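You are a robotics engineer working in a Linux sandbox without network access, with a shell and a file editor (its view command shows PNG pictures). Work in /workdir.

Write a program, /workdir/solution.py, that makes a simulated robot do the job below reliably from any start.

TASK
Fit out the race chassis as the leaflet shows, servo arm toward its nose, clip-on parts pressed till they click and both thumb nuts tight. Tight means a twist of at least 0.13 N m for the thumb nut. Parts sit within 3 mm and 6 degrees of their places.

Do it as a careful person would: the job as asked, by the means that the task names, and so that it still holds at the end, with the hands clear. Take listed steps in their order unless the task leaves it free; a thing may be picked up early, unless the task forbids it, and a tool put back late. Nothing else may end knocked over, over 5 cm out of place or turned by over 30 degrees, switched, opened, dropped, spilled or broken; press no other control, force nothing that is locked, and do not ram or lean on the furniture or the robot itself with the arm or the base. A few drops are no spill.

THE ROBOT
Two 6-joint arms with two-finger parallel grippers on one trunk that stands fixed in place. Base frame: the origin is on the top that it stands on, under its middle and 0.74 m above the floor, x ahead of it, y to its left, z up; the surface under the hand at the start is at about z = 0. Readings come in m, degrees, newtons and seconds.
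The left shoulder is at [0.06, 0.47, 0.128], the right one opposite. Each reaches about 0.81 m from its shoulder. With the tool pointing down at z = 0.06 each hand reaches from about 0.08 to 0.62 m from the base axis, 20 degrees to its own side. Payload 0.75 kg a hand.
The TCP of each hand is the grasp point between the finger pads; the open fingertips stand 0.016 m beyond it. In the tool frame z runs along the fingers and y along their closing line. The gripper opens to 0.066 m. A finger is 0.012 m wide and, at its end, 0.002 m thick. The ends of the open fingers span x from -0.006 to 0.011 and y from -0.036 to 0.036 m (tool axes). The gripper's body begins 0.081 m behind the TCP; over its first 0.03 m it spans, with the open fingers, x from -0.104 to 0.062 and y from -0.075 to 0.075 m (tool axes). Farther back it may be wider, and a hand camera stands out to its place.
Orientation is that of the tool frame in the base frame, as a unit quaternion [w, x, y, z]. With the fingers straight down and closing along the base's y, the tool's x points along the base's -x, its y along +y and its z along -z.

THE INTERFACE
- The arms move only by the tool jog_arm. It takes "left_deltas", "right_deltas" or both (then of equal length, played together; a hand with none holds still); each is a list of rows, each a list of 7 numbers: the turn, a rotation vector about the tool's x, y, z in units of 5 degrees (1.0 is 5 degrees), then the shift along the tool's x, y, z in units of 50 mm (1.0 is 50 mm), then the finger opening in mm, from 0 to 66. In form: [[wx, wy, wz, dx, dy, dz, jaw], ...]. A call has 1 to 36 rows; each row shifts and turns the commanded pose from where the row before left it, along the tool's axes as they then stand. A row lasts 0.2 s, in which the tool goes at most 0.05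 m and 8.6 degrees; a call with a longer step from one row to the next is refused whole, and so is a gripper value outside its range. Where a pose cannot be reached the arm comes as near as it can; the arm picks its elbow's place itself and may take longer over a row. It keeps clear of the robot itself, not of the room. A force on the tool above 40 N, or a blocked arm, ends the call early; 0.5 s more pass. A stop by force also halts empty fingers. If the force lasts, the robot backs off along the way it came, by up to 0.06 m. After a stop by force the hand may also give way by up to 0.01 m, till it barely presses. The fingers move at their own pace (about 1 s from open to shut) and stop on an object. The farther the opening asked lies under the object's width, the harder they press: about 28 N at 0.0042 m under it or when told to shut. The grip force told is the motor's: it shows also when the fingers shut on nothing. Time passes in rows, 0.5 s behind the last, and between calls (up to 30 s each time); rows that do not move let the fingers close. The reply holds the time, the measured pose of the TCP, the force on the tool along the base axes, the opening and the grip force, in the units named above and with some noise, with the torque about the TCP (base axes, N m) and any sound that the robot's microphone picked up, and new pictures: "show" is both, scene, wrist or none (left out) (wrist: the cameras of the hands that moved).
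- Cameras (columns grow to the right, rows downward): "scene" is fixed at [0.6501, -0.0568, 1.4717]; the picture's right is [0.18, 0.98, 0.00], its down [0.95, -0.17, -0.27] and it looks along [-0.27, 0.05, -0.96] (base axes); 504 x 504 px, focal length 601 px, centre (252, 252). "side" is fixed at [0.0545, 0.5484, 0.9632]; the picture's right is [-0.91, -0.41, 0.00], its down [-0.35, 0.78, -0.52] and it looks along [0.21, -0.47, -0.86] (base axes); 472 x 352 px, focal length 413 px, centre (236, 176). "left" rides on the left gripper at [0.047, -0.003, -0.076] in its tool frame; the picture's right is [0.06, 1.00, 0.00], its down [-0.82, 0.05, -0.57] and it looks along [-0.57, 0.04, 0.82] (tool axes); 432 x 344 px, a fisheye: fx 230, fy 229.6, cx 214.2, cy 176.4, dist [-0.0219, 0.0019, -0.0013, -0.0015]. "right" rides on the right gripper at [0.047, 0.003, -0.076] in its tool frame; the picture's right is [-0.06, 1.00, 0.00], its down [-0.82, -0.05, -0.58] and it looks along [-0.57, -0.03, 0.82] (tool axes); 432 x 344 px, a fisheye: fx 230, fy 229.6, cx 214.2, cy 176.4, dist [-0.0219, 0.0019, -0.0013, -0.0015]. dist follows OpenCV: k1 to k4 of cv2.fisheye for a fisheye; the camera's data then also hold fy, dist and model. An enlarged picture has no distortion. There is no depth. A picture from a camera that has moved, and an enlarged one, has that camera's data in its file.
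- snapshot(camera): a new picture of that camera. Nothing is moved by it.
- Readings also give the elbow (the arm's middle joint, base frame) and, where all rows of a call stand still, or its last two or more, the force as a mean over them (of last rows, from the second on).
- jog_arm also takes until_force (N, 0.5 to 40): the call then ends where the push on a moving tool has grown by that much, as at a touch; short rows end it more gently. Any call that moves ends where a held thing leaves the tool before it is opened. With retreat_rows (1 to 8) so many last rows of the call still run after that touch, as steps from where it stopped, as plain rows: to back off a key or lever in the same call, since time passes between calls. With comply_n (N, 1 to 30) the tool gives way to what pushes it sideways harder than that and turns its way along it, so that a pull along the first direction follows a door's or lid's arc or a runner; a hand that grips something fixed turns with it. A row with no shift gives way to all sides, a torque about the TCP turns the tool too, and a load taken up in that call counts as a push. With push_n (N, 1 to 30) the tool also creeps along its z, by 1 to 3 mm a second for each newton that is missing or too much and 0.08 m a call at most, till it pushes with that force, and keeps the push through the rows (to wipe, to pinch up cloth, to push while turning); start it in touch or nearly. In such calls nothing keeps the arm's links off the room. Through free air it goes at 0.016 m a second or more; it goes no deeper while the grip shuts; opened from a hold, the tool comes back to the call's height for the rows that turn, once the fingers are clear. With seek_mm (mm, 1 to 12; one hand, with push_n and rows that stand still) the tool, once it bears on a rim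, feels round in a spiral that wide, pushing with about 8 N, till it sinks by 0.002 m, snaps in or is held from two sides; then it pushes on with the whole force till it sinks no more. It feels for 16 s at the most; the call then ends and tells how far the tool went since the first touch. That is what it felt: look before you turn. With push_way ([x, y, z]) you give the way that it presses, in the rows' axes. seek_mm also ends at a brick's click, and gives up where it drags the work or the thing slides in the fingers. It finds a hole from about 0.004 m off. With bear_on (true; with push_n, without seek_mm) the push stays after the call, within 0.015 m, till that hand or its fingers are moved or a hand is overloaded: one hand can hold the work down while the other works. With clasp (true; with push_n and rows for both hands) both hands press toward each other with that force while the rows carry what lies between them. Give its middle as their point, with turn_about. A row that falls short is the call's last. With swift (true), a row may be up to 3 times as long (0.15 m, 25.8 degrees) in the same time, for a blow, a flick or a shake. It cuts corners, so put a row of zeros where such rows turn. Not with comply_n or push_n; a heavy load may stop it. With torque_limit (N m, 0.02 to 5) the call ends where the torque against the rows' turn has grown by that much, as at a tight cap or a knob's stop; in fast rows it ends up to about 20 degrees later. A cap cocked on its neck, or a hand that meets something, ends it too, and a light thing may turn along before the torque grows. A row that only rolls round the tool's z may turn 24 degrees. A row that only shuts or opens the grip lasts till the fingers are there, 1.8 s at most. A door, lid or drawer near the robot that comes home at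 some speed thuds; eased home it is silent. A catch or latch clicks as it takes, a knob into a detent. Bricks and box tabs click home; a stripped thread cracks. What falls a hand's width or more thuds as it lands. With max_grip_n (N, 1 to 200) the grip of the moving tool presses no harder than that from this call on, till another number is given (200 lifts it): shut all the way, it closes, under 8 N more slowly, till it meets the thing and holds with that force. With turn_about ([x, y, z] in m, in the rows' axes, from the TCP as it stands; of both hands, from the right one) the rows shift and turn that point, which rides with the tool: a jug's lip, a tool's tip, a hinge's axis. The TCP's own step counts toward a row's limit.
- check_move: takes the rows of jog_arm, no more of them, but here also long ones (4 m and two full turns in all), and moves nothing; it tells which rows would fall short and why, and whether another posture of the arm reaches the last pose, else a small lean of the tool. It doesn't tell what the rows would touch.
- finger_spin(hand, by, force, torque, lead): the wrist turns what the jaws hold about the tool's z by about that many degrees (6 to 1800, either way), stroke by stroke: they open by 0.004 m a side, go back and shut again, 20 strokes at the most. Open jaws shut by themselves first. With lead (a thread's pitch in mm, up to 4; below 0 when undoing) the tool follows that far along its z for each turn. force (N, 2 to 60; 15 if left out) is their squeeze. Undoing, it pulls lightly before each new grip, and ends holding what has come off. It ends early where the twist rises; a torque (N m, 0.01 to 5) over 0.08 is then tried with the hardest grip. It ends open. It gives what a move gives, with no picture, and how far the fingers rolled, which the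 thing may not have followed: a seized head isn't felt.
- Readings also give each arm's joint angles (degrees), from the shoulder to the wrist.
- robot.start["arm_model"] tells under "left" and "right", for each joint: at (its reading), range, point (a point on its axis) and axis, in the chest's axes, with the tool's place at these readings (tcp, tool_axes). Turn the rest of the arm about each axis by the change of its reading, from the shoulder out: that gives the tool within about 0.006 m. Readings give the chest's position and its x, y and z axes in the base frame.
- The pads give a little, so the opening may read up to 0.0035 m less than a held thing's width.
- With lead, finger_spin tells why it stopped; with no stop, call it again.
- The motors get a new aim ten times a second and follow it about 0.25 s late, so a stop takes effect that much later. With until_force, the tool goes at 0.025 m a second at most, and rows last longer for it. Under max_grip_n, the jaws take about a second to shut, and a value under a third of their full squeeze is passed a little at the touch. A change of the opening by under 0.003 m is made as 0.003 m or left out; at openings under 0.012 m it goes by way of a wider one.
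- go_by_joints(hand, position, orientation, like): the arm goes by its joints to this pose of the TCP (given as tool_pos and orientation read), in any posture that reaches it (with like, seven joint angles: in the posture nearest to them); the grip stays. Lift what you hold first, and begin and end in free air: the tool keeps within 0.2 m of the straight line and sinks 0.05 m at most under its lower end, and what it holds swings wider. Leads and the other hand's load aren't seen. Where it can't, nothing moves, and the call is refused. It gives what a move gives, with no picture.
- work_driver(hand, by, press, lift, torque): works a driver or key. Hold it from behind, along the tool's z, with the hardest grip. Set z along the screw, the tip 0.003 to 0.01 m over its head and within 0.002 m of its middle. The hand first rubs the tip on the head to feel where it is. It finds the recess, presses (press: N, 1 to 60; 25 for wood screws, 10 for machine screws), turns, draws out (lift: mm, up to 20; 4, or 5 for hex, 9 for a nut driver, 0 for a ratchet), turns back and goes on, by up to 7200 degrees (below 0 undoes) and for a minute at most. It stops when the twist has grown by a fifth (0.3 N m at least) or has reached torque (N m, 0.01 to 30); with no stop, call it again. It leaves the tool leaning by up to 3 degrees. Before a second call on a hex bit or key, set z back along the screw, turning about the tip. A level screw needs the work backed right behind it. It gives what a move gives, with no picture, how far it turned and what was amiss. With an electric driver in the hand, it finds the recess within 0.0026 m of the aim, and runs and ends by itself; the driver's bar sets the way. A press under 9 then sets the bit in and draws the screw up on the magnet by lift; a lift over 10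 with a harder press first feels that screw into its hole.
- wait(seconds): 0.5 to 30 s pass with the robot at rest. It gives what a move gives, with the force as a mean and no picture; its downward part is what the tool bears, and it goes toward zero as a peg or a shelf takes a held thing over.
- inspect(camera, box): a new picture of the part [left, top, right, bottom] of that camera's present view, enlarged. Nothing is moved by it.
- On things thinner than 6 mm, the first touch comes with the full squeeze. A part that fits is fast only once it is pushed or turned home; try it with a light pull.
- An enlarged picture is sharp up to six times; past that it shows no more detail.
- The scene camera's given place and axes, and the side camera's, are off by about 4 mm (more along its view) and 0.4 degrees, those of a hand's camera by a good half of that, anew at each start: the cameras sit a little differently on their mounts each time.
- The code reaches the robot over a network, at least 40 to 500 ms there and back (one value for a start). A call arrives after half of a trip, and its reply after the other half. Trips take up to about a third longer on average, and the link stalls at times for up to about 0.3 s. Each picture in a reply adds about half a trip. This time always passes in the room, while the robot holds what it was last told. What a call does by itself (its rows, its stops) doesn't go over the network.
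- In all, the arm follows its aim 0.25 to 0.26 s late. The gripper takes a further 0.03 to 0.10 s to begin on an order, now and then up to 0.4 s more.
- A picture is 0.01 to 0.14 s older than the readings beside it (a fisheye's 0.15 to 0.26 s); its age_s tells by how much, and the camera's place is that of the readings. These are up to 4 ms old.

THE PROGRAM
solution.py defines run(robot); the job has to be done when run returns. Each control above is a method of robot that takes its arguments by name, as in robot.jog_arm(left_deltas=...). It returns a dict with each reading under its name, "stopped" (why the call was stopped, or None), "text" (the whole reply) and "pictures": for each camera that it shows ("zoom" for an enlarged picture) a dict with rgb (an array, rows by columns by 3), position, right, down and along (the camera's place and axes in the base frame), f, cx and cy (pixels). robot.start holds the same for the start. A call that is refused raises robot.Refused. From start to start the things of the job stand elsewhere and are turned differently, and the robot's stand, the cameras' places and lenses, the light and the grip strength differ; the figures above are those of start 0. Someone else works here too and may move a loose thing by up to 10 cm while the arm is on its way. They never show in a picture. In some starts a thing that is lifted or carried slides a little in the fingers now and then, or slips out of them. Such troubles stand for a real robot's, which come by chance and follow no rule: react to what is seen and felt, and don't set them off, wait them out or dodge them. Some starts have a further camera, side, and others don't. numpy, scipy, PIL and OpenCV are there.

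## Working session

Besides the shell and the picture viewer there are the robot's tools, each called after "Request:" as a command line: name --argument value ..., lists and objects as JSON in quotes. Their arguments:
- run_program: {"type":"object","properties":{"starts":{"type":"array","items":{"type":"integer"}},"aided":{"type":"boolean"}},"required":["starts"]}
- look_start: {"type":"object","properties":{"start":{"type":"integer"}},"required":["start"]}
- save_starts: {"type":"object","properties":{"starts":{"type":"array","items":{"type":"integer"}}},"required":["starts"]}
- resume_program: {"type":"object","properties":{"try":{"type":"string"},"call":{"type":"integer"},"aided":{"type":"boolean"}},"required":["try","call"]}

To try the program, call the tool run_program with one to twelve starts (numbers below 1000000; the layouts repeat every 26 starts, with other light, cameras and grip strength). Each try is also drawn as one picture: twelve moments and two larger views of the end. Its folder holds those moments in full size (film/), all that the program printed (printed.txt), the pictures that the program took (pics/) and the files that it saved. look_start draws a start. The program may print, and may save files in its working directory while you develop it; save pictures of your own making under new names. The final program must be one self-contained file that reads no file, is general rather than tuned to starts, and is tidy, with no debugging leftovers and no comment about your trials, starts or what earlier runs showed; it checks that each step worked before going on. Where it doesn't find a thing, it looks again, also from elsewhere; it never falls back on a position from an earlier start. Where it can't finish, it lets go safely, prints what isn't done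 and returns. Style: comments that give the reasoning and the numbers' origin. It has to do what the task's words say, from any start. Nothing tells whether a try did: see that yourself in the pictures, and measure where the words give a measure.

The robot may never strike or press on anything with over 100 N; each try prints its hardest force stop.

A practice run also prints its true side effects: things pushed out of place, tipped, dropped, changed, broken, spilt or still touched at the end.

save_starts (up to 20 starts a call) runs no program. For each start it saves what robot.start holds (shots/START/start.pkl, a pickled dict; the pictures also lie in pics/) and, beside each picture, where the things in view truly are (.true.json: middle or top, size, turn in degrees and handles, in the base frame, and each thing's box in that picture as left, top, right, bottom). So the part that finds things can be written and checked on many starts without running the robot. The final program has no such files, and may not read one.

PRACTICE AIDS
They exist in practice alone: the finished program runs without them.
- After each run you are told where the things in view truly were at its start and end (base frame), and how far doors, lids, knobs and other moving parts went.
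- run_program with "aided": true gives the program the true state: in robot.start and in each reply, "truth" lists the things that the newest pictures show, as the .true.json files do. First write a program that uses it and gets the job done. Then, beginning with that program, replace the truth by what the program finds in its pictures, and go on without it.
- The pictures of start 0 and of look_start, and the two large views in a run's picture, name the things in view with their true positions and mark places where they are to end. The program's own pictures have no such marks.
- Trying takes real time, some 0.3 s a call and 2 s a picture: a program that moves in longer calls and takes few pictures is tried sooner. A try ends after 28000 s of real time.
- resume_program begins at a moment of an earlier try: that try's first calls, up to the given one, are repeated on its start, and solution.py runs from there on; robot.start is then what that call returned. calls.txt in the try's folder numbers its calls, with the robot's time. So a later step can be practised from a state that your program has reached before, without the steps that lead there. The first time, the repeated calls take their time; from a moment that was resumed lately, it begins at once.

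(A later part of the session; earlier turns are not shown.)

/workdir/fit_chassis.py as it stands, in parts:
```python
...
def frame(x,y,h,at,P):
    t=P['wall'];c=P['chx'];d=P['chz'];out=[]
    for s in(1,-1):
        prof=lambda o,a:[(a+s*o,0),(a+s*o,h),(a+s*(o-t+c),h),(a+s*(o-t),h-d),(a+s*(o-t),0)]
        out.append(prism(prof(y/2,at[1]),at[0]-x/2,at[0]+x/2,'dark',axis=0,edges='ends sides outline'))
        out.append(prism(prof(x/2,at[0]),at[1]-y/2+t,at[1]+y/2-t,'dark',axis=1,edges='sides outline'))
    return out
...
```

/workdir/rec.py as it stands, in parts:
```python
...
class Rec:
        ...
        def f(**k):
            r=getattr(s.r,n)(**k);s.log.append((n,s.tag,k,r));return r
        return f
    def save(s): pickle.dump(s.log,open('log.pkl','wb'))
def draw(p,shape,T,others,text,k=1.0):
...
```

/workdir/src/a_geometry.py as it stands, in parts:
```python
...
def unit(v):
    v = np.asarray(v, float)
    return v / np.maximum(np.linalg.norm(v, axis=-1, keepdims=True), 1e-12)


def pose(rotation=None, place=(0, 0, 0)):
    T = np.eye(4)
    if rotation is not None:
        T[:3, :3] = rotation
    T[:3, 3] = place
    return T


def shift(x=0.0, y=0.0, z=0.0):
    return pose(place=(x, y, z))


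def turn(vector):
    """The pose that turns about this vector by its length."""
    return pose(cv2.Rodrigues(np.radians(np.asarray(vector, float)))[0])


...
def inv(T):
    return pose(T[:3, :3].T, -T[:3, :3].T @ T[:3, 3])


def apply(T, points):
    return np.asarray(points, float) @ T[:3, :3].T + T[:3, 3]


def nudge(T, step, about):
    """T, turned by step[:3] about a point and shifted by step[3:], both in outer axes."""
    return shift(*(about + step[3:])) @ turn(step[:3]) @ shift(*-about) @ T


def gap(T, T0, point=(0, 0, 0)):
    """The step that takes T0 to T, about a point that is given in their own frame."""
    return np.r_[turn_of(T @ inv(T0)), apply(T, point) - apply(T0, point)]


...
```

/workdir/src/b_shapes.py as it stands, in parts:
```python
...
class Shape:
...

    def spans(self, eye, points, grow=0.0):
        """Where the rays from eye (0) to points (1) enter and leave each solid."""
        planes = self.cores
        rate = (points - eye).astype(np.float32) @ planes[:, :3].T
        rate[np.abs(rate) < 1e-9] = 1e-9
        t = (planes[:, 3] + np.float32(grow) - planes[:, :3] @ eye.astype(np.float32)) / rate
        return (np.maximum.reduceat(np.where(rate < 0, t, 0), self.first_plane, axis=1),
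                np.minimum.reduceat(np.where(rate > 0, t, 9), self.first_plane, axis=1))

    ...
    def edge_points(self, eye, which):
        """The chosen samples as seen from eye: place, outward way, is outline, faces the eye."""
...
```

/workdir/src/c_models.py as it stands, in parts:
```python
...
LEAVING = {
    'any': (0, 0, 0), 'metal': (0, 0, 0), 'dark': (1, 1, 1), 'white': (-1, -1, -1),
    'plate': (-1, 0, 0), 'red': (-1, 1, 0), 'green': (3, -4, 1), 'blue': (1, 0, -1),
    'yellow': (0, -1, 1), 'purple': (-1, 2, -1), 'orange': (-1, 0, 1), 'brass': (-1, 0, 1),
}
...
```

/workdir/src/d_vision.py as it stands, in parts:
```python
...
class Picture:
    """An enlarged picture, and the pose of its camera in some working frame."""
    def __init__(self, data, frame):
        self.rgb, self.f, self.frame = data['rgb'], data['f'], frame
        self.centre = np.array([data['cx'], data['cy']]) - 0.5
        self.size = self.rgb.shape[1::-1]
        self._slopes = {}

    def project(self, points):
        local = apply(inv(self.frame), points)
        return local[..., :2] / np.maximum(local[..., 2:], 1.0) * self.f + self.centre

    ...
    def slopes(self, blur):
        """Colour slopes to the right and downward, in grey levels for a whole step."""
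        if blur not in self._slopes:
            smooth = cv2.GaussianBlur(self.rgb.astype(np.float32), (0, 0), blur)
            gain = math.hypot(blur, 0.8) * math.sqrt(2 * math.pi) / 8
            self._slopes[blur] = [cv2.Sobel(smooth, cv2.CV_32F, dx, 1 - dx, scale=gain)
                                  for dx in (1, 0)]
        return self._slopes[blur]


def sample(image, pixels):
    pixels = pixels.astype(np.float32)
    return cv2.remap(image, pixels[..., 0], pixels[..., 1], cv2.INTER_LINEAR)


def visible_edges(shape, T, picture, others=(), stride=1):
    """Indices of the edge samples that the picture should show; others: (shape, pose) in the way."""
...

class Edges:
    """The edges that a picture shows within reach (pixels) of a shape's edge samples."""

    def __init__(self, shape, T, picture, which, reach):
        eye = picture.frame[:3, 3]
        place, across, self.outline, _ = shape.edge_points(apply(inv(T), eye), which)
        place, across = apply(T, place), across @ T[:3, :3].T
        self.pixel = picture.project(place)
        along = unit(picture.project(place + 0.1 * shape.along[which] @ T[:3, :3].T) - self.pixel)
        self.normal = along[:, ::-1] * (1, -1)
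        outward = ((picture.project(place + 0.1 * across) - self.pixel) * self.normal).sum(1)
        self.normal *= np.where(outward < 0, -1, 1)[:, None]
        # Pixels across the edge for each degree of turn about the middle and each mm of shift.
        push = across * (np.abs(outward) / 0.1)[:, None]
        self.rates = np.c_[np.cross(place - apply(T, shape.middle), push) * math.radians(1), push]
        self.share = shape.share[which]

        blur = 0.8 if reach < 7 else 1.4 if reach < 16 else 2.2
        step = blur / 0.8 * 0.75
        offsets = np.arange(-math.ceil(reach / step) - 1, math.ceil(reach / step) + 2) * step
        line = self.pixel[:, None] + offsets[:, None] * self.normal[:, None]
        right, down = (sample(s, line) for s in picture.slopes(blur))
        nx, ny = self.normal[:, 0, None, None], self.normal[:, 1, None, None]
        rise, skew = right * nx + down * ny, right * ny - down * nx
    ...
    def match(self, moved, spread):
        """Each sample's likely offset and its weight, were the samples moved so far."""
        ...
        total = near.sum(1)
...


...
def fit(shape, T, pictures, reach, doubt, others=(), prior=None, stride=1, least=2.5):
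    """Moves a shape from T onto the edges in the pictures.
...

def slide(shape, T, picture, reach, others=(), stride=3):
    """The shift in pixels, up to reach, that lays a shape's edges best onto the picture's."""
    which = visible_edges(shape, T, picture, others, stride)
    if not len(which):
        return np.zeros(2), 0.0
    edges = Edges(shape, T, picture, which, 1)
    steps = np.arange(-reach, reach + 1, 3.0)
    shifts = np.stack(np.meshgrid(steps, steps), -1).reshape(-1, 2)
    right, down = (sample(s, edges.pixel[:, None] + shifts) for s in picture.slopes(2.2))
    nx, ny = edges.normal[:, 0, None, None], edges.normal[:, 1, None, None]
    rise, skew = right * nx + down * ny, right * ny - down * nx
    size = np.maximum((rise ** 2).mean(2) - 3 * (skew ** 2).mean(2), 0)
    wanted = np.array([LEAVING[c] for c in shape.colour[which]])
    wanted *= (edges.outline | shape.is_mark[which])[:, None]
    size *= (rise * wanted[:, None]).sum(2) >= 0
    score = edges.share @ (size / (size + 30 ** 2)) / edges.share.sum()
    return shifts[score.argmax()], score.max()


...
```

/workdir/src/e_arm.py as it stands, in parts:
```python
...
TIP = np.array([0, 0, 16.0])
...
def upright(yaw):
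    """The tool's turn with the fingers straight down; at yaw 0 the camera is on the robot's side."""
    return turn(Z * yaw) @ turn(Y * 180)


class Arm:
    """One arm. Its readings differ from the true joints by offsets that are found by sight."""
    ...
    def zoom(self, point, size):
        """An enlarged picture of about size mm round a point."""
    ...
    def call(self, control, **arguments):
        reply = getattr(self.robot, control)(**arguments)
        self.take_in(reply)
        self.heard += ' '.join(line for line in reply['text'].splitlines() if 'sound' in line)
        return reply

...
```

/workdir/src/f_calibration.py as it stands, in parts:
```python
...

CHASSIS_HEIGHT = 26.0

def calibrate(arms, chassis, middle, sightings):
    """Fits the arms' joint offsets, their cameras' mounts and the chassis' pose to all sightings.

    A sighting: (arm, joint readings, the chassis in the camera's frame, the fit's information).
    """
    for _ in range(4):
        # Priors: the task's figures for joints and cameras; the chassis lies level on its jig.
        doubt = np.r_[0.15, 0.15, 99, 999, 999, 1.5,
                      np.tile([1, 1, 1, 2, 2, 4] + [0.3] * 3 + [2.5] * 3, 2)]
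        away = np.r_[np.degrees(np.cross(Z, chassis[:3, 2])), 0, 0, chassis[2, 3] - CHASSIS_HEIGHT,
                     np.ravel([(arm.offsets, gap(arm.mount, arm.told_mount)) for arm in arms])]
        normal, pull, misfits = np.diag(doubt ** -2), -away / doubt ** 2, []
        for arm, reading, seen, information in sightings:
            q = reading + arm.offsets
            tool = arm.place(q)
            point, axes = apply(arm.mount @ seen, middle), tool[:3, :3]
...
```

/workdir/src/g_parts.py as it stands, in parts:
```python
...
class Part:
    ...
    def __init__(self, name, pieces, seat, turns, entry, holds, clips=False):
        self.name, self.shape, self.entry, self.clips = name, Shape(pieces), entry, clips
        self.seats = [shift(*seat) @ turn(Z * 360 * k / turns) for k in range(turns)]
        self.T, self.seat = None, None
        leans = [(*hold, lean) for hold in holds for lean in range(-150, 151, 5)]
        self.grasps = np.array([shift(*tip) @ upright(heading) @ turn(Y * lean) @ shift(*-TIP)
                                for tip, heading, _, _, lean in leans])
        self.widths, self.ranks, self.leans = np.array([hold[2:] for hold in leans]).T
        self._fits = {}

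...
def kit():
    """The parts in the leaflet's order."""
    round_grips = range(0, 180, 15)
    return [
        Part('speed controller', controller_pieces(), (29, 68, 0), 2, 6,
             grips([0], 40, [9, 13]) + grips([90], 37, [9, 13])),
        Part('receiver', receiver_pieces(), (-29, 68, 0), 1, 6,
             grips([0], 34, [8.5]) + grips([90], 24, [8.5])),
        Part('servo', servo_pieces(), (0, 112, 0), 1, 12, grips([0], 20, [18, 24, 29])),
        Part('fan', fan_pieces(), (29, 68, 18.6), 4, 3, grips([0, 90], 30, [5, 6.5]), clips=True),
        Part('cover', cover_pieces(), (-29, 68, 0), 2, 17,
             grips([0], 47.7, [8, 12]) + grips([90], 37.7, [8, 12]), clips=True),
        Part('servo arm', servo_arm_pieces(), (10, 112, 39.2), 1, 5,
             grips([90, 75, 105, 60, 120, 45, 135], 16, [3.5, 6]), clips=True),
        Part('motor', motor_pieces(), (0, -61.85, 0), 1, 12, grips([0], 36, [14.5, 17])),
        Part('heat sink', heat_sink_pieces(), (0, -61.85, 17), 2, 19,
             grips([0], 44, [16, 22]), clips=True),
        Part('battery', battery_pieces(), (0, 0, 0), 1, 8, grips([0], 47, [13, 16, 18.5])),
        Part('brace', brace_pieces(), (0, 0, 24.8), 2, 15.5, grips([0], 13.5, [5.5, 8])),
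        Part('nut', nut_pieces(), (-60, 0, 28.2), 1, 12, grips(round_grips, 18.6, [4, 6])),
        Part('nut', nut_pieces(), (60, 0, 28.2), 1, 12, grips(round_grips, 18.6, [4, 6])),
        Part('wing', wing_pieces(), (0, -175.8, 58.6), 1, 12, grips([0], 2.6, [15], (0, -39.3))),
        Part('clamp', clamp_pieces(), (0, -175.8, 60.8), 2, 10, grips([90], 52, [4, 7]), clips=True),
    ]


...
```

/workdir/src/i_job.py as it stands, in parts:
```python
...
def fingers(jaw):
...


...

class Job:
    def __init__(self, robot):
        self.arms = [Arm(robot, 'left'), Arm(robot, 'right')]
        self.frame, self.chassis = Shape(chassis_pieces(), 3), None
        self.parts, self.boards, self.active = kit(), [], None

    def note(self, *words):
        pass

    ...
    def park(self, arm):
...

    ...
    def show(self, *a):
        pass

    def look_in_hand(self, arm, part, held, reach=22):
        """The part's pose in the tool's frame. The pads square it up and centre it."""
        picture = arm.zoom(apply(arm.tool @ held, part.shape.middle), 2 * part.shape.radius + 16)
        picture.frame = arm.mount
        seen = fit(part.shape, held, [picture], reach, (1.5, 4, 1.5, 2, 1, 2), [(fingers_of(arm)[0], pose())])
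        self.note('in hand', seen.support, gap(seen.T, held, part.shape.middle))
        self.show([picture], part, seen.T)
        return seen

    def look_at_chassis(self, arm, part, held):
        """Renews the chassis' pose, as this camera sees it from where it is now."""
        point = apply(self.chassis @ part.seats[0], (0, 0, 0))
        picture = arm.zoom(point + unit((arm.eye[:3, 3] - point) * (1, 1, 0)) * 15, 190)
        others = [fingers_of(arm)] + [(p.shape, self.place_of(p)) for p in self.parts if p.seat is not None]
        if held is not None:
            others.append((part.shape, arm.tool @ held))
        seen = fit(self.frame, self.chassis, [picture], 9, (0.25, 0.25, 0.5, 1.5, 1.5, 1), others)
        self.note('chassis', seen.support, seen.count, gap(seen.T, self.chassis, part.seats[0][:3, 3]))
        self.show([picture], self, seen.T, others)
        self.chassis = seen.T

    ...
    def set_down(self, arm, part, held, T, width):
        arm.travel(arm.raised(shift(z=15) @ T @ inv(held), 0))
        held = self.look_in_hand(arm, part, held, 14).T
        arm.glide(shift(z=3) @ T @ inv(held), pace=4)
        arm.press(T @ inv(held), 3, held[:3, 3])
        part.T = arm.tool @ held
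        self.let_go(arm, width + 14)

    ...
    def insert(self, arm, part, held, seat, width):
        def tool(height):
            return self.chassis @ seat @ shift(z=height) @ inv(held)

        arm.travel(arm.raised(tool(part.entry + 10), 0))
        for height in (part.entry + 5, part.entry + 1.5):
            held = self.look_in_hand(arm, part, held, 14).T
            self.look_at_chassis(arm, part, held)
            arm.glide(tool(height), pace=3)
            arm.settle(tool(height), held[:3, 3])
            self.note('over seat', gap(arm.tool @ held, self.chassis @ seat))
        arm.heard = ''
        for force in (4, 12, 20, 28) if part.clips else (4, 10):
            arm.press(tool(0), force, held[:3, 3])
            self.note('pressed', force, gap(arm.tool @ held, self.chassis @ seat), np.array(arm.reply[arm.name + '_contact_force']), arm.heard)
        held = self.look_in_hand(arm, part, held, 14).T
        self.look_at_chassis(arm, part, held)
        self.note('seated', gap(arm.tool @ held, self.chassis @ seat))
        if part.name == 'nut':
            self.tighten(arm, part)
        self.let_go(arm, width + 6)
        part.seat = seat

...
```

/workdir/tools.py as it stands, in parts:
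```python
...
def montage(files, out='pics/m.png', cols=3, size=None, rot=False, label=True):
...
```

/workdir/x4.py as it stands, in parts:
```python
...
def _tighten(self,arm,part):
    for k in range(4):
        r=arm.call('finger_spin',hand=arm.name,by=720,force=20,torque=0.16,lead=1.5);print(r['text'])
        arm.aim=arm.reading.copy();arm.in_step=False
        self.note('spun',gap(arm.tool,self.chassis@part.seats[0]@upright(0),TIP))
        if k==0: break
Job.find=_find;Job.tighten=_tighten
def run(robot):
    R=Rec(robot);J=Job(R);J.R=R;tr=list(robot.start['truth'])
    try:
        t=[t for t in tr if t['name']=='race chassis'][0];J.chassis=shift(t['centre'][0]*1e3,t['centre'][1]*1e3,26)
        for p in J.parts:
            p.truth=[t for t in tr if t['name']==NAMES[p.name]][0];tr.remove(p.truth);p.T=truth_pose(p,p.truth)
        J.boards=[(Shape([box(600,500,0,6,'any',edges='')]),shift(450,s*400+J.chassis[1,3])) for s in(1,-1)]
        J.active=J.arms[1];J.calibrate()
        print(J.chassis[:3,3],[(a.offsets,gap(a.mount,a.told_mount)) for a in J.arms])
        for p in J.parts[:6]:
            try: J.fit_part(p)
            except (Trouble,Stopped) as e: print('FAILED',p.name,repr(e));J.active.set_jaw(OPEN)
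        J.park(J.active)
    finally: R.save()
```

```bash
cd /workdir; cat $(ls -d runs/* | tail -1)/printed.txt | cut -c1-220
```

```text
[5] cal left 0.69 0.06
[7] cal left 0.8 0.26
[9] cal left 0.76 0.2
[11] cal left 0.8 0.29
[13] cal left 0.72 0.52
[15] cal left 0.67 0.61
[17] cal left 0.75 0.53
[19] cal left 0.73 0.48
[22] cal right 0.71 0.07
[24] cal right 0.8 0.22
[26] cal right 0.74 0.49
[28] cal right 0.74 0.56
[30] cal right 0.71 0.59
[32] cal right 0.63 0.35
[34] cal right 0.68 0.54
[36] cal right 0.73 0.58
[325.22 -15.41  26.24] [(array([ 0.82,  0.04,  0.13, -1.14, -1.39,  1.34]), array([-0.16,  0.  , -0.01,  1.2 , -0.22,  0.81])), (array([ 0.82, -0.07, -0.15, -2.17, -0.22, -2.44]), array([ 0.12,  0.02, -0.03,  2.65,  1.84
[42] measure speed controller [np.float64(0.74), np.float64(0.74)] [ 0.44  0.47 -0.45  1.87 -2.16 -1.88]
[42] plan speed controller left seat 0.3 lean 0.0 tip [0. 0. 9.] w 40.0 x [ 1. -0.  0.]
[46] hover 0.75 [-0.52 -0.79 -0.19  0.86  0.1  -1.14]
[49] at grasp [ 0.07 -0.04  0.01 -0.25 -0.24 -0.69]
[50] width 39.2 40.0 33.1
[52] in hand 0.76 [-0.24  0.6  -0.2   0.03 -0.49 -0.42]
[57] in hand 0.56 [ 1.   -2.63  0.71 -2.54 -0.16  6.4 ]
[58] chassis 0.74 360.22 [-0.12 -0.04  0.12  0.26  0.42  0.15]
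[64] over seat [-0.05 -0.04  0.11  0.06  0.26 11.52]
[65] in hand 0.61 [-0.75  6.08 -0.31  0.59  0.15  1.35]
[66] chassis 0.77 363.95 [-0.07  0.03 -0.01 -0.08 -0.02 -0.36]
[67] over seat [-0.12 -0.02  0.11 -0.15  0.11  7.9 ]
[68] pressed 4 [-0.24 -0.26 -0.09 -0.25 -0.34  2.9 ] [-2.9  1.3 13.6] 
[69] pressed 10 [-0.25 -0.5  -0.2  -0.21 -0.33  2.81] [ 0.9 -3.2 20.2] 
[70] in hand 0.73 [ 0.22 10.98 -0.25  2.21  0.   -0.2 ]
[71] chassis 0.75 359.81 [-0.05  0.03  0.15  0.11 -0.03 -0.13]
[71] seated [  0.05 -11.5   -0.05   3.92  -0.25   3.22]
[80] measure receiver [np.float64(0.69), np.float64(0.51)] [ 1.41  1.13 -1.23  2.68 -0.21 -1.59]
[80] plan receiver left seat 0.68 lean 0.0 tip [0.  0.  8.5] w 24.0 x [-0.  1. -0.]
[84] hover 0.87 [-0.85 -0.25  0.8   0.55 -0.05 -0.64]
[87] at grasp [ 0.06  0.08  0.02 -0.27  0.17 -0.58]
[88] width 22.7 24.0 33.2
[90] in hand 0.71 [ 0.93  0.39  0.    0.26 -0.54 -0.21]
[94] in hand 0.77 [ 0.1  -0.44 -0.05  0.25 -0.07 -0.47]
[95] chassis 0.68 614.13 [ 0.15 -0.04 -0.27 -0.29  0.19  0.41]
[104] over seat [ 0.04 -0.03  0.16 -0.03 -0.03 11.57]
[105] in hand 0.74 [-0.16  0.3  -0.06 -0.01  0.05 -0.04]
[106] chassis 0.67 656.13 [ 0.06 -0.   -0.02 -0.1   0.2   0.12]
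[108] over seat [ 0.02 -0.12 -0.27  0.18 -0.17  6.8 ]
[109] pressed 4 [-0.03 -0.01 -0.11  0.02 -0.08  0.8 ] [ 2.6 -4.2 14.9] 
[110] pressed 10 [-0.11 -0.21 -0.07  0.08 -0.12  0.81] [ 4.6 -8.6 20.1] 
[111] in hand 0.63 [-0.3   1.01  0.02  0.49  0.05 -0.51]
[112] chassis 0.66 645.95 [ 0.15  0.02  0.02 -0.1  -0.15 -0.02]
[112] seated [ 0.75 -0.54 -0.09  0.27  0.66  1.34]
[121] measure servo [np.float64(0.67), np.float64(0.55)] [-0.76  0.47 -0.85  2.42 -0.33 -1.8 ]
[121] plan servo left seat 0.4 lean 0.0 tip [ 0.  0. 24.] w 20.0 x [-1.  0. -0.]
[125] hover 0.75 [ 0.91  0.68 -0.12 -0.43 -0.23 -1.36]
[130] at grasp [-0.08 -0.05  0.01  0.18 -0.29 -0.62]
[131] width 19.2 20.0 32.8
[133] in hand 0.62 [-0.9  -0.    0.01  0.1  -0.49 -0.15]
[137] in hand 0.6 [ 0.1   0.03  0.04  0.08 -0.03 -0.05]
[138] chassis 0.72 264.33 [-0.02  0.   -0.01  0.51 -1.03 -0.1 ]
[140] over seat [ 0.11  0.03  0.04 -0.46 -0.17 16.64]
[141] in hand 0.63 [-0.35  0.05  0.07  0.04  0.08 -0.04]
[142] chassis 0.7 297.33 [-0.03 -0.03 -0.01  0.03  0.57 -0.33]
[148] over seat [ 0.04 -0.01  0.27  0.22 -0.1  14.34]
[149] pressed 4 [-0.05  0.11 -0.31  0.25 -0.34 -1.26] [ 4.1 -5.6 14.3] 
[150] pressed 10 [-0.11  0.09 -0.29  0.27 -0.29 -1.25] [ 6.9 -8.6 18.9] 
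[151] in hand 0.56 [ 0.06 -2.29 -0.04 -1.27  0.05  0.89]
[152] chassis 0.68 289.33 [-0.01 -0.    0.02  0.   -0.16  0.2 ]
[152] seated [-0.17 -2.2  -0.22  2.42 -0.14 -2.33]
[161] measure fan [np.float64(0.73), np.float64(0.73)] [-0.74 -0.12 -0.58  2.58 -1.97 -2.39]
[161] plan fan left seat 0.43 lean 0.0 tip [0.  0.  6.5] w 30.0 x [-1.  0. -0.]
[165] hover 0.85 [ 0.58  0.34  0.16  0.26  0.07 -0.2 ]
[167] at grasp [-0.03  0.07 -0.09 -0.12 -0.1   1.2 ]
[168] width 28.7 30.0 33.0
[170] in hand 0.81 [-0.04  1.99  0.01 -0.13 -0.47  1.82]
[174] in hand 0.75 [-0.11 -0.08 -0.03 -0.01 -0.04  0.13]
[175] chassis 0.82 514.64 [-0.1   0.03 -0.05 -0.33 -0.12  0.18]
[176] over seat [0.16 0.03 0.17 0.14 0.33 7.3 ]
[177] in hand 0.76 [ 0.07 -0.    0.02  0.   -0.01 -0.01]
[178] chassis 0.82 517.18 [-0.01  0.02  0.02  0.36  0.05 -0.5 ]
[187] over seat [ 0.05  0.02  0.04 -0.54 -0.45  5.  ]
[188] pressed 4 [-0.2   0.02 -0.1  -0.84 -0.37  1.61] [-4.6  3.8 13.1] 
[189] pressed 12 [-0.33  0.26 -0.22 -1.05 -0.3   1.39] [ 3.5 -6.9 24.3] 
[190] pressed 20 [-0.34  0.21 -0.23 -1.12 -0.22  0.8 ] [-2.6  3.3 23.3] 
FAILED fan Stopped('stopped in row 9 (left hand): the force on the tool passed its limit at 40 N (the readings are from after the stop); the commanded pose is now the measured one')
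[199] measure cover [np.float64(0.81), np.float64(0.81)] [-0.09 -0.14 -0.13  2.93 -1.33 -1.76]
[199] plan cover left seat 0.0 lean 0.0 tip [0. 0. 8.] w 37.7 x [ 0.  1. -0.]
[203] hover 0.87 [ 0.75 -0.51  0.03  0.49 -0.   -0.7 ]
[206] at grasp [ 0.05  0.26 -0.28 -0.42  0.21 -0.55]
[207] width 36.7 37.7 32.9
[209] in hand 0.68 [ 0.28  0.86 -0.06  0.39 -0.48 -1.04]
[213] in hand 0.68 [ 0.08 -0.14 -0.03  0.06 -0.06 -0.03]
[214] chassis 0.66 587.25 [-0.1  -0.02  0.21 -0.39  0.64  0.17]
[217] over seat [ 0.06 -0.04 -0.16 -0.27  0.11 21.28]
[218] in hand 0.69 [-0.73 -1.28 -0.29 -0.73  0.02  0.99]
[219] chassis 0.66 600.39 [ 0.04 -0.03 -0.11 -0.29 -0.02 -1.1 ]
[220] over seat [-0.03  0.06 -0.03 -0.11 -0.12 19.18]
[221] pressed 4 [-0.28 -0.24 -0.08  0.53 -0.24  1.53] [ 4.9 -8.5 14.5] 
[222] pressed 12 [-0.25 -0.36 -0.04  0.35 -0.13  0.73] [ 3.4 -7.8 20.3] 
[223] pressed 20 [-0.18 -0.46  0.08  0.3   0.01  0.63] [ 2.9 -5.9 23.3] 
[224] pressed 28 [-0.27 -0.47  0.05  0.3   0.07  0.65] [ 0.9 -1.9 28. ] 
[225] in hand 0.65 [ 0.23  0.23  0.45  0.68  0.01 -1.34]
[226] chassis 0.65 625.47 [ 0.13 -0.01 -0.05  0.32  0.23  1.19]
[226] seated [-0.17 -0.23 -0.35 -0.05  0.55  0.8 ]
[235] measure servo arm [np.float64(0.1), np.float64(0.62), np.float64(0.07), np.float64(0.14)] [ 1.28  1.22  0.25  2.19 -2.99 -2.38]
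[235] plan servo arm left seat 0.42 lean 0.0 tip [0. 0. 6.] w 16.0 x [-0.5   0.87 -0.  ]
[239] hover 0.73 [-0.52 -1.02 -0.11 -0.37  0.23 -0.22]
[243] at grasp [-0.04  0.03  0.21 -0.37  0.33 -0.2 ]
[244] width 14.3 16.0 33.4
[246] in hand 0.39 [ 0.44 -0.45 -0.77  1.18 -0.63 -0.07]
[250] in hand 0.41 [ 0.16 -0.08 -0.04  0.1  -0.02 -0.19]
[251] chassis 0.69 231.5 [-0.05  0.05  0.09 -0.06 -0.25 -0.16]
[252] over seat [-0.09  0.07  0.16  0.38 -0.11  9.65]
[253] in hand 0.39 [ 0.35  0.07  0.09  0.05 -0.03 -0.07]
[254] chassis 0.66 221.5 [-0.03  0.03  0.08  0.06 -0.08 -0.02]
[255] over seat [ 0.25 -0.   -0.17  0.15  0.11  6.09]
[256] pressed 4 [-0.07 -0.   -0.11 -0.17 -0.09  0.7 ] [ 4.3 -5.5 15.1] 
[257] pressed 12 [-0.24  0.04 -0.05  0.01  0.05  0.09] [ 4.6 -4.9 18.6] 
[258] pressed 20 [-0.29  0.08  0.15 -0.11  0.13 -0.22] [ 6.5 -7.6 26.6] 
[259] pressed 28 [-0.02  0.31  0.25 -1.18  1.66 -5.63] [ 4.5 -4.8 25.8] 
[260] in hand 0.14 [-0.16 -0.39 -0.15 -0.35 -0.95  0.24]
[261] chassis 0.6 235.48 [-0.   -0.01  0.05 -0.13  0.13 -0.23]
[261] seated [-0.29 -0.02  0.35 -1.65  0.73 -5.62]
```

```bash
cd /workdir; cat > sv.py <<'E'
import sys,glob,cv2
from tools import montage
run=sys.argv[1];run=sorted(glob.glob('runs/*'))[-1] if run=='-' else glob.glob(f'runs/{run}*')[0]
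ids=[a for a in sys.argv[2:] if not a.startswith(('c','s'))];cols=[int(a[1:]) for a in sys.argv[2:] if a[0]=='c'] or [4];size=[int(a[1:]) for a in sys.argv[2:] if a[0]=='s'] or [None]
F=[]
for a in ids:
    lo,hi=map(int,a.split('-')) if '-' in a else (int(a),int(a))
    F+=[f for f in sorted(glob.glob(run+'/v*.jpg')) if lo<=int(f.split('/v')[-1][:4])<=hi]
montage([cv2.imread(f) for f in F],cols=cols[0],size=size[0])
E
python sv.py - 52 57 65 70 71 151 177 178 225 246 253 260; python - <<'E'
import pickle,re
L=pickle.load(open('/workdir/runs/017_start4/log.pkl','rb'))
for i,e in enumerate(L[1:],1):
    if e[0]=='inspect':continue
    x=[l for l in e[3]['text'].splitlines() if not re.match(r'(clock|left_|right_|chest|left joints|right joints)',l)]
    if x: print(i,e[0],x,[k for k in e[3] if not re.match('(clock|left_|right_|chest|text|stopped|pictures|truth)',k)])
E
```

```text
188 jog_arm ['heard: snap'] ["left joints allow a turn about the tool's z of", 'heard']
191 jog_arm ['stops so far: 1, the hardest at 40 N', 'stopped in row 9 (left hand): the force on the tool passed its limit at 40 N (the readings are from after the stop); the commanded pose is now the measured one'] ["left joints allow a turn about the tool's z of", 'stops so far']
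192 jog_arm ['stops so far: 1, the hardest at 40 N'] ["left joints allow a turn about the tool's z of", 'stops so far']
193 jog_arm ['stops so far: 1, the hardest at 40 N'] ["left joints allow a turn about the tool's z of", 'stops so far']
194 go_by_joints ['stops so far: 1, the hardest at 40 N'] ['stops so far']
195 jog_arm ['stops so far: 1, the hardest at 40 N'] ["left joints allow a turn about the tool's z of", 'stops so far']
196 jog_arm ['stops so far: 1, the hardest at 40 N'] ["left joints allow a turn about the tool's z of", 'stops so far']
198 jog_arm ['stops so far: 1, the hardest at 40 N'] ["left joints allow a turn about the tool's z of", 'stops so far']
200 jog_arm ['stops so far: 1, the hardest at 40 N'] ["left joints allow a turn about the tool's z of", 'stops so far']
201 jog_arm ['stops so far: 1, the hardest at 40 N'] ["left joints allow a turn about the tool's z of", 'stops so far']
202 jog_arm ['stops so far: 1, the hardest at 40 N'] ["left joints allow a turn about the tool's z of", 'stops so far']
204 jog_arm ['stops so far: 1, the hardest at 40 N'] ["left joints allow a turn about the tool's z of", 'stops so far']
205 jog_arm ['stops so far: 1, the hardest at 40 N'] ["left joints allow a turn about the tool's z of", 'stops so far']
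206 jog_arm ['stops so far: 1, the hardest at 40 N'] ["left joints allow a turn about the tool's z of", 'stops so far']
207 jog_arm ['stops so far: 1, the hardest at 40 N'] ["left joints allow a turn about the tool's z of", 'stops so far']
208 jog_arm ['stops so far: 1, the hardest at 40 N'] ["left joints allow a turn about the tool's z of", 'stops so far']
210 jog_arm ['stops so far: 1, the hardest at 40 N'] ["left joints allow a turn about the tool's z of", 'stops so far']
211 jog_arm ['stops so far: 1, the hardest at 40 N'] ["left joints allow a turn about the tool's z of", 'stops so far']
212 jog_arm ['stops so far: 1, the hardest at 40 N'] ["left joints allow a turn about the tool's z of", 'stops so far']
215 jog_arm ['stops so far: 1, the hardest at 40 N'] ["left joints allow a turn about the tool's z of", 'stops so far']
216 jog_arm ['stops so far: 1, the hardest at 40 N'] ["left joints allow a turn about the tool's z of", 'stops so far']
217 jog_arm ['stops so far: 1, the hardest at 40 N'] ["left joints allow a turn about the tool's z of", 'stops so far']
220 jog_arm ['stops so far: 1, the hardest at 40 N'] ["left joints allow a turn about the tool's z of", 'stops so far']
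221 jog_arm ['stops so far: 1, the hardest at 40 N'] ["left joints allow a turn about the tool's z of", 'stops so far']
222 jog_arm ['heard: snap', 'stops so far: 1, the hardest at 40 N'] ["left joints allow a turn about the tool's z of", 'heard', 'stops so far']
223 jog_arm ['stops so far: 1, the hardest at 40 N'] ["left joints allow a turn about the tool's z of", 'stops so far']
224 jog_arm ['stops so far: 1, the hardest at 40 N'] ["left joints allow a turn about the tool's z of", 'stops so far']
227 jog_arm ['stops so far: 1, the hardest at 40 N'] ["left joints allow a turn about the tool's z of", 'stops so far']
228 jog_arm ['stops so far: 1, the hardest at 40 N'] ["left joints allow a turn about the tool's z of", 'stops so far']
229 jog_arm ['stops so far: 1, the hardest at 40 N'] ["left joints allow a turn about the tool's z of", 'stops so far']
230 jog_arm ['stops so far: 1, the hardest at 40 N'] ["left joints allow a turn about the tool's z of", 'stops so far']
231 jog_arm ['stops so far: 1, the hardest at 40 N'] ["left joints allow a turn about the tool's z of", 'stops so far']
232 jog_arm ['stops so far: 1, the hardest at 40 N'] ["left joints allow a turn about the tool's z of", 'stops so far']
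234 jog_arm ['stops so far: 1, the hardest at 40 N'] ["left joints allow a turn about the tool's z of", 'stops so far']
236 jog_arm ['stops so far: 1, the hardest at 40 N'] ["left joints allow a turn about the tool's z of", 'stops so far']
237 jog_arm ['stops so far: 1, the hardest at 40 N'] ["left joints allow a turn about the tool's z of", 'stops so far']
238 jog_arm ['stops so far: 1, the hardest at 40 N'] ["left joints allow a turn about the tool's z of", 'stops so far']
240 jog_arm ['stops so far: 1, the hardest at 40 N'] ["left joints allow a turn about the tool's z of", 'stops so far']
241 jog_arm ['stops so far: 1, the hardest at 40 N'] ["left joints allow a turn about the tool's z of", 'stops so far']
242 jog_arm ['stops so far: 1, the hardest at 40 N'] ["left joints allow a turn about the tool's z of", 'stops so far']
243 jog_arm ['stops so far: 1, the hardest at 40 N'] ["left joints allow a turn about the tool's z of", 'stops so far']
244 jog_arm ['stops so far: 1, the hardest at 40 N'] ["left joints allow a turn about the tool's z of", 'stops so far']
245 jog_arm ['stops so far: 1, the hardest at 40 N'] ["left joints allow a turn about the tool's z of", 'stops so far']
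247 jog_arm ['stops so far: 1, the hardest at 40 N'] ["left joints allow a turn about the tool's z of", 'stops so far']
248 jog_arm ['stops so far: 1, the hardest at 40 N'] ["left joints allow a turn about the tool's z of", 'stops so far']
249 jog_arm ['stops so far: 1, the hardest at 40 N'] ["left joints allow a turn about the tool's z of", 'stops so far']
252 jog_arm ['stops so far: 1, the hardest at 40 N'] ["left joints allow a turn about the tool's z of", 'stops so far']
255 jog_arm ['stops so far: 1, the hardest at 40 N'] ["left joints allow a turn about the tool's z of", 'stops so far']
256 jog_arm ['stops so far: 1, the hardest at 40 N'] ["left joints allow a turn about the tool's z of", 'stops so far']
257 jog_arm ['heard: snap', 'stops so far: 1, the hardest at 40 N'] ["left joints allow a turn about the tool's z of", 'heard', 'stops so far']
258 jog_arm ['stops so far: 1, the hardest at 40 N'] ["left joints allow a turn about the tool's z of", 'stops so far']
259 jog_arm ['stops so far: 1, the hardest at 40 N'] ["left joints allow a turn about the tool's z of", 'stops so far']
262 jog_arm ['stops so far: 1, the hardest at 40 N'] ["left joints allow a turn about the tool's z of", 'stops so far']
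263 jog_arm ['stops so far: 1, the hardest at 40 N'] ["left joints allow a turn about the tool's z of", 'stops so far']
264 jog_arm ['stops so far: 1, the hardest at 40 N'] ["left joints allow a turn about the tool's z of", 'stops so far']
265 jog_arm ['stops so far: 1, the hardest at 40 N'] ["left joints allow a turn about the tool's z of", 'stops so far']
266 jog_arm ['stops so far: 1, the hardest at 40 N'] ["left joints allow a turn about the tool's z of", 'stops so far']
```

View /workdir/pics/m.png

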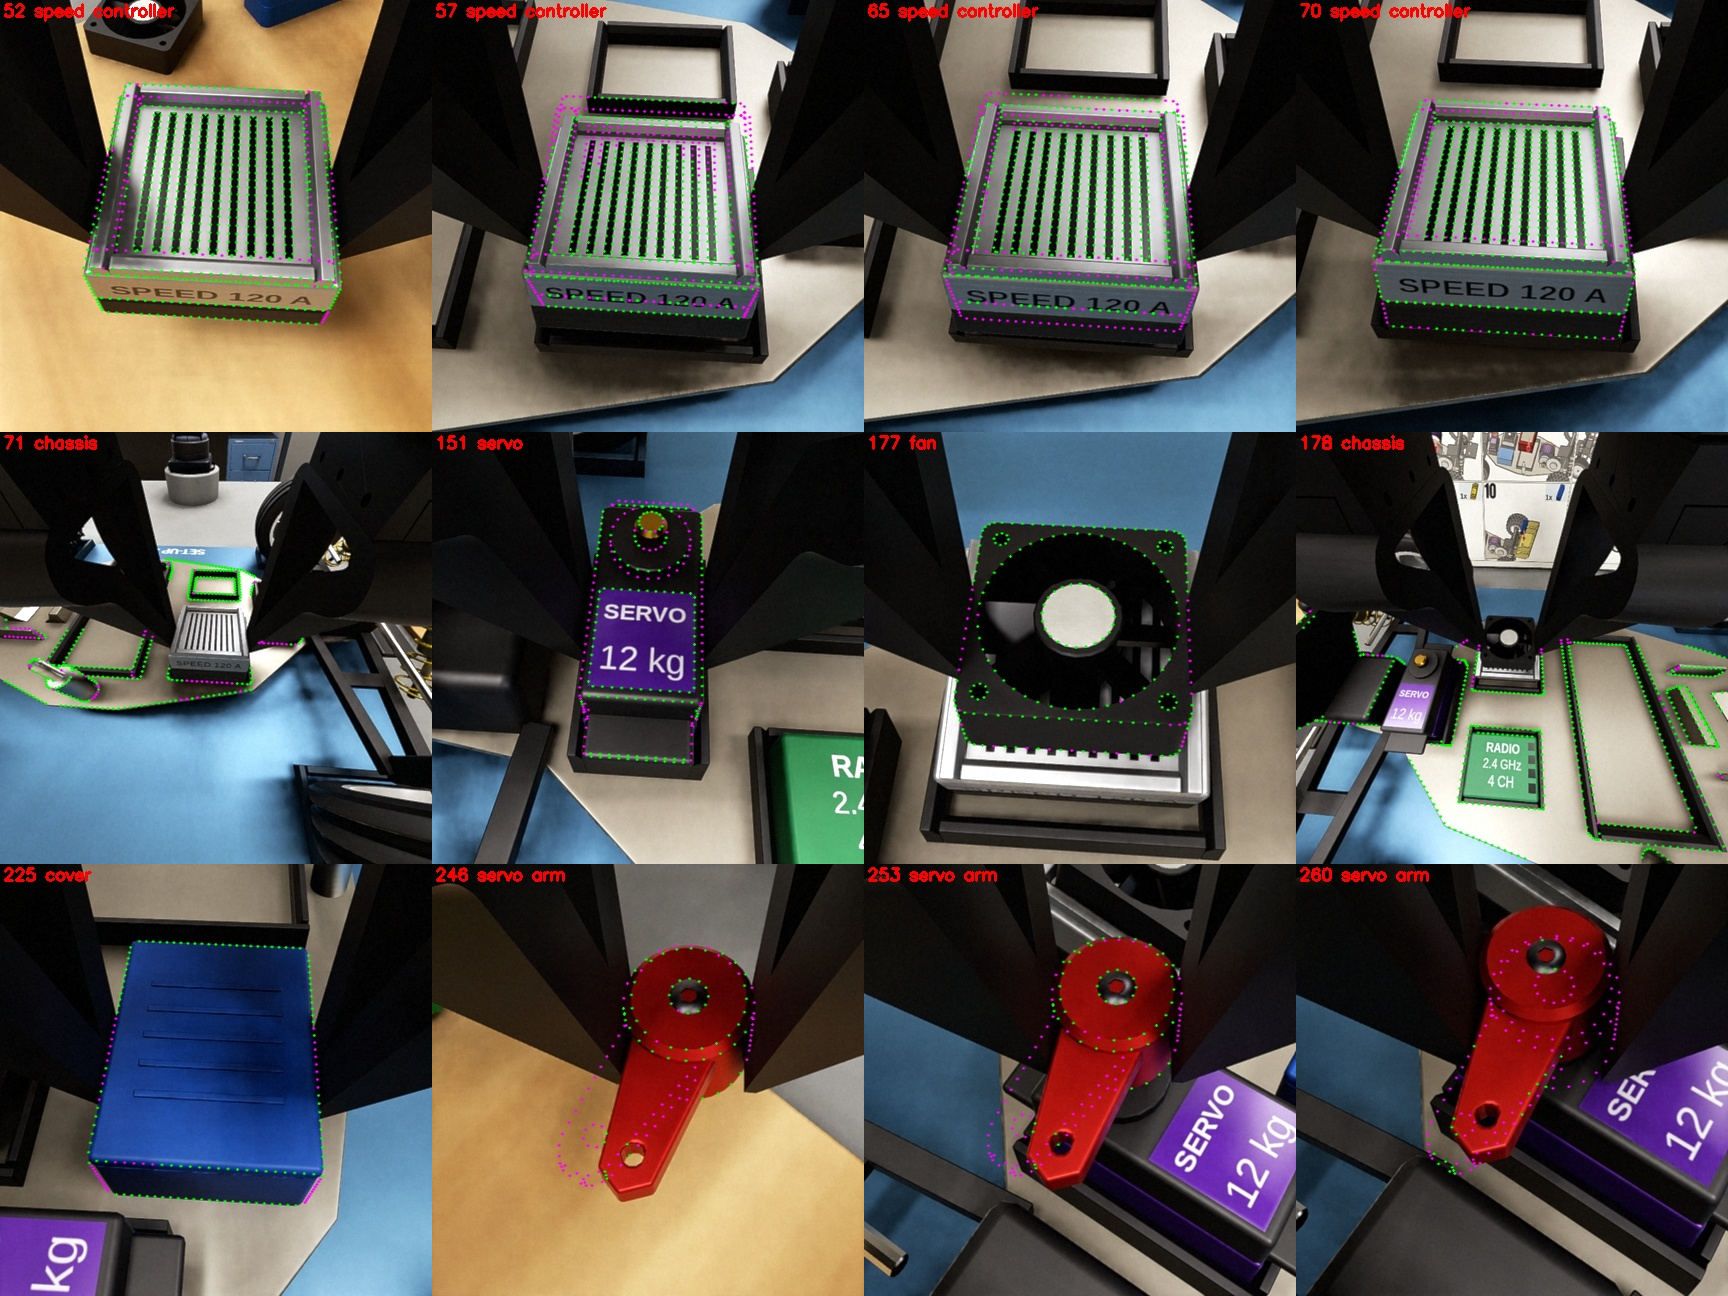

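```bash
cd /workdir
python - <<'E'
s=open('src/d_vision.py').read()
s=s.replace('''        self._slopes = {}
''','''        self._slopes, self._nearness = {}, {}
''')
s=s.replace('''def sample(image''','''    def nearness(self, kind, scale):
        """For 16 ways of leaving a face of this kind: how near each pixel is to such an edge.

        The maps are shrunk by scale, and an edge counts for about three of their pixels.
        """
        if (kind, scale) not in self._nearness:
            small = cv2.resize(self.rgb.astype(np.float32), None, None, 1 / scale, 1 / scale, cv2.INTER_AREA)
            right, down = (cv2.Sobel(small, cv2.CV_32F, dx, 1 - dx, scale=0.25) for dx in (1, 0))
            maps = []
            for a in np.arange(16) * np.pi / 8:
                nx, ny = math.cos(a), math.sin(a)
                rise, skew = right * nx + down * ny, right * ny - down * nx
                size = np.maximum((rise ** 2).mean(2) - 3 * (skew ** 2).mean(2), 0)
                size *= np.where(rise @ LEAVING[kind] < 0, 0.03, 1)
                strength = size / (size + 22 ** 2)
                spread = [cv2.dilate(strength, np.ones((n, n))) * w for n, w in [(1, 1), (3, 0.85), (5, 0.5)]]
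                maps.append(np.pad(np.max(spread, 0), 1))
            self._nearness[kind, scale] = np.array(maps)
        return self._nearness[kind, scale]


def sample(image''').replace("        return self._slopes[blur]\n\n\n    def nearness","        return self._slopes[blur]\n\n    def nearness")
a=s.index("def slide(")
s=s[:a]+'''def search(shape, poses, shifts, pictures, coarse, others=(), stride=2, keep=4):
    """Tries every pose with every shift; returns the best few that differ, with their scores.

    coarse: the size of a pixel (mm) at which the pictures are compared.
    """
    found = []
    for T in poses:
        total, count = np.zeros(len(shifts)), 1e-9
        for picture in pictures:
            which = visible_edges(shape, T, picture, others, stride)
            if len(which) < 5:
                continue
            pixel, normal, outline, _ = project_edges(shape, T, picture, which)
            middle = apply(T, shape.middle)
            local = apply(inv(picture.frame), middle)
            scale = max(1, round(2 * coarse * picture.f / local[2]) / 2)
            # A shift moves the outline as a whole and makes it grow or shrink.
            grown = local[2] / apply(inv(picture.frame), middle + shifts)[:, 2]
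            at = picture.project(middle + shifts) + (pixel - picture.project(middle))[:, None] * grown[:, None]
            at = ((at + 0.5) / scale + 1).astype(int)
            way = np.round(np.arctan2(normal[:, 1], normal[:, 0]) * 8 / np.pi).astype(int) % 16
            kinds = np.where(outline | shape.is_mark[which], shape.colour[which], 'any')
            for kind in set(kinds):
                maps, those = picture.nearness(kind, scale), kinds == kind
                x, y = (np.clip(at[those, :, k], 0, maps.shape[2 - k] - 1) for k in (0, 1))
                total += shape.share[which[those]] @ maps[way[those, None], y, x]
            count += shape.share[which].sum()
        found.append((total.max() / count, shift(*shifts[total.argmax()]) @ T))
    best = []
    for score, T in sorted(found, key=lambda f: -f[0]):
        if len(best) < keep and all(shape.apart(T, U) > 3 * coarse for _, U in best):
            best.append((score, T))
    return best


def grid(*ranges):
    return np.array(list(itertools.product(*ranges)), float)


def steps(reach, step):
    return np.arange(-math.floor(reach / step), math.floor(reach / step) + 1) * step


'''+s[a:]
s=s.replace('''class Edges:
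    """The edges that a picture shows within reach (pixels) of a shape's edge samples."""

    def __init__(self, shape, T, picture, which, reach):
        eye = picture.frame[:3, 3]
        place, across, self.outline, _ = shape.edge_points(apply(inv(T), eye), which)
        place, across = apply(T, place), across @ T[:3, :3].T
        self.pixel = picture.project(place)
        along = unit(picture.project(place + 0.1 * shape.along[which] @ T[:3, :3].T) - self.pixel)
        self.normal = along[:, ::-1] * (1, -1)
        outward = ((picture.project(place + 0.1 * across) - self.pixel) * self.normal).sum(1)
        self.normal *= np.where(outward < 0, -1, 1)[:, None]
        # Pixels across the edge for each degree of turn about the middle and each mm of shift.
        push = across * (np.abs(outward) / 0.1)[:, None]
        self.rates = np.c_[np.cross(place - apply(T, shape.middle), push) * math.radians(1), push]
        self.share''','''def project_edges(shape, T, picture, which):
    """Each sample's pixel, its outward normal there, whether it is on an outline, and its rates.

    Rates: pixels across the edge for each degree of turn about the middle and each mm of shift.
    """
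    place, across, outline, _ = shape.edge_points(apply(inv(T), picture.frame[:3, 3]), which)
    place, across = apply(T, place), across @ T[:3, :3].T
    pixel = picture.project(place)
    along = unit(picture.project(place + 0.1 * shape.along[which] @ T[:3, :3].T) - pixel)
    normal = along[:, ::-1] * (1, -1)
    outward = ((picture.project(place + 0.1 * across) - pixel) * normal).sum(1)
    push = across * (np.abs(outward) / 0.1)[:, None]
    rates = np.c_[np.cross(place - apply(T, shape.middle), push) * math.radians(1), push]
    return pixel, normal * np.where(outward < 0, -1, 1)[:, None], outline, rates


class Edges:
    """The edges that a picture shows within reach (pixels) of a shape's edge samples."""

    def __init__(self, shape, T, picture, which, reach):
        self.pixel, self.normal, self.outline, self.rates = project_edges(shape, T, picture, which)
        self.share''')
open('src/d_vision.py','w').write(s)
s=open('src/b_shapes.py').read()
s=s.replace('''    def spans(self''','''    def apart(self, T, U):
        """How far the shape's corners lie apart in two poses, at the most."""
        return np.linalg.norm(apply(T, self.corners) - apply(U, self.corners), axis=1).max()

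    def spans(self''')
open('src/b_shapes.py','w').write(s)
s=open('src/e_arm.py').read()
s=s.replace('''self.heard += ' '.join(line for line in reply['text'].splitlines() if 'sound' in line)''','''self.heard += str(reply.get('heard', ''))''')
open('src/e_arm.py','w').write(s)
s=open('src/f_calibration.py').read().replace('CHASSIS_HEIGHT = 26.0','CHASSIS_HEIGHT = 28.0').replace('999, 999, 1.5','999, 999, 0.5')
open('src/f_calibration.py','w').write(s)
s=open('src/i_job.py').read()
a=s.index("    def look_in_hand(");b=s.index("    def look_at_chassis(")
s=s[:a]+'''    def look_in_hand(self, arm, part, held):
        picture = arm.zoom(apply(arm.tool @ held, part.shape.middle), 2 * part.shape.radius + 22)
        picture.frame = arm.mount
        seen = fit_in_hand(part, held, picture, arm.width)
        self.note('in hand', seen.support, gap(seen.T, held, part.shape.middle))
        self.show([picture], part, seen.T)
        self.keep('hand', part.name, held, picture, arm.width)
        return seen

    def keep(self, *a):
        pass

'''+s[b:]
s=s.replace('''class Job:''','''def fit_in_hand(part, held, picture, width):
    """The part's pose in the tool's frame. It may have slid along the pads and turned between them."""
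    shape, others = part.shape, [(fingers(round(width)), pose())]
    doubt = (1.2, 5, 1.2, 3, 0.7, 3)
    fits = [fit(shape, held, [picture], 12, doubt, others)]
    poses = [nudge(held, np.r_[0, pitch, 0, 0, 0, 0], TIP) @ turn(Z * spin)
             for pitch in steps(24, min(8, 130 / shape.radius)) for spin in part.spins]
    for _, T in search(shape, poses, grid(steps(10, 1), [0], steps(13, 1)), [picture], 0.6, others, keep=3):
        if all(shape.apart(T, f.T) > 1.5 for f in fits):
            fits.append(fit(shape, T, [picture], 12, doubt, others))
    return max(fits, key=lambda f: f.support + 0.03 * (f is fits[0]))


class Job:''')
s=s.replace("part, held, 14)","part, held)")
s=s.replace('''        for force in (4, 12, 20, 28) if part.clips else (4, 10):
''','''        for force in (2, 6, 10, 14, 18, 22) if part.name not in ('nut',) else (2, 5):
            if 'snap' in arm.heard or (not part.clips and force > 10):
                break
''')
open('src/i_job.py','w').write(s)
s=open('src/g_parts.py').read()
s=s.replace("        self.T, self.seat = None, None\n","        self.T, self.seat = None, None\n        self.spins = steps(16, 8) if name == 'servo arm' else [0]\n").replace("[90, 75, 105, 60, 120, 45, 135]","[90, 75, 105]")
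open('src/g_parts.py','w').write(s)
s=open('rec.py').read()
s=s.replace("def save(s): pickle.dump(s.log,open('log.pkl','wb'))","def save(s): pickle.dump(s.log,open('log.pkl','wb'));pickle.dump(KEPT,open('kept.pkl','wb'))")
s+='''KEPT=[]
def _plain(x):
    if isinstance(x,Picture): return dict(rgb=x.rgb,f=x.f,cx=x.centre[0]+.5,cy=x.centre[1]+.5,frame=x.frame)
    if isinstance(x,(list,tuple)): return [_plain(v) for v in x]
    return x
def _keep(self,*a): KEPT.append([len(self.R.log)-1]+_plain(a))
Job.keep=_keep
'''
open('rec.py','w').write(s)
s=open('x4.py').read().replace("J.parts[:6]","J.parts").replace("1e3,26)","1e3,28)").replace("print(r['text'])","print([l for l in r['text'].splitlines() if not l.startswith(('left_','right_','chest','clock'))])").replace("        if k==0: break\n","        if k==1: break\n")
s=s.replace("        J.park(J.active)\n","        J.park(J.active)\n        print('.\\n'*25)\n")
open('x4.py','w').write(s)
E
python build.py rec.py x4.py; export OMP_NUM_THREADS=1 OPENBLAS_NUM_THREADS=1; cat > t12.py <<'E'
from dev import *
L=pickle.load(open('runs/017_start4/log.pkl','rb'));st=L[0][1]
class R: start=st
a=Arm(R,'left');M=nudge(a.mount,np.array([-0.16,0.,-0.01,1.2,-0.22,0.81]),a.mount[:3,3]);K=kit();ims=[]
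for i,pi,G,w in[(57,0,shift(z=9)@upright(180),39),(65,0,shift(z=9)@upright(180),39),(70,0,shift(z=9)@upright(180),39),(246,5,shift(z=6)@upright(-60),14),(260,5,shift(z=6)@upright(-60),14)]:
    p=Picture(L[i][3]['pictures']['zoom'],M);held=inv(G@shift(*-TIP));t0=time.time();f=fit_in_hand(K[pi],held,p,w);print(i,round(f.support,2),gap(f.T,held,apply(G,(0,0,0))),time.time()-t0);ims.append(draw(p,[(K[pi].shape,f.T)],0.8))
montage(ims,cols=5)
E
python t12.py
```

```text
57 0.74 [-0.01 11.58  0.03  0.17 -0.49  6.59] 0.2875542640686035
65 0.73 [-0.2  10.92  0.05  0.04 -0.46  6.63] 0.25095272064208984
70 0.73 [ 0.26 15.12 -0.07  0.4  -0.5   6.39] 0.249680757522583
246 0.66 [  0.11  -0.27 -15.25   0.66  -0.5   -0.37] 0.14238405227661133
260 0.65 [  0.66  -0.6  -14.43  -0.51  -0.43  -5.87] 0.14252924919128418
```

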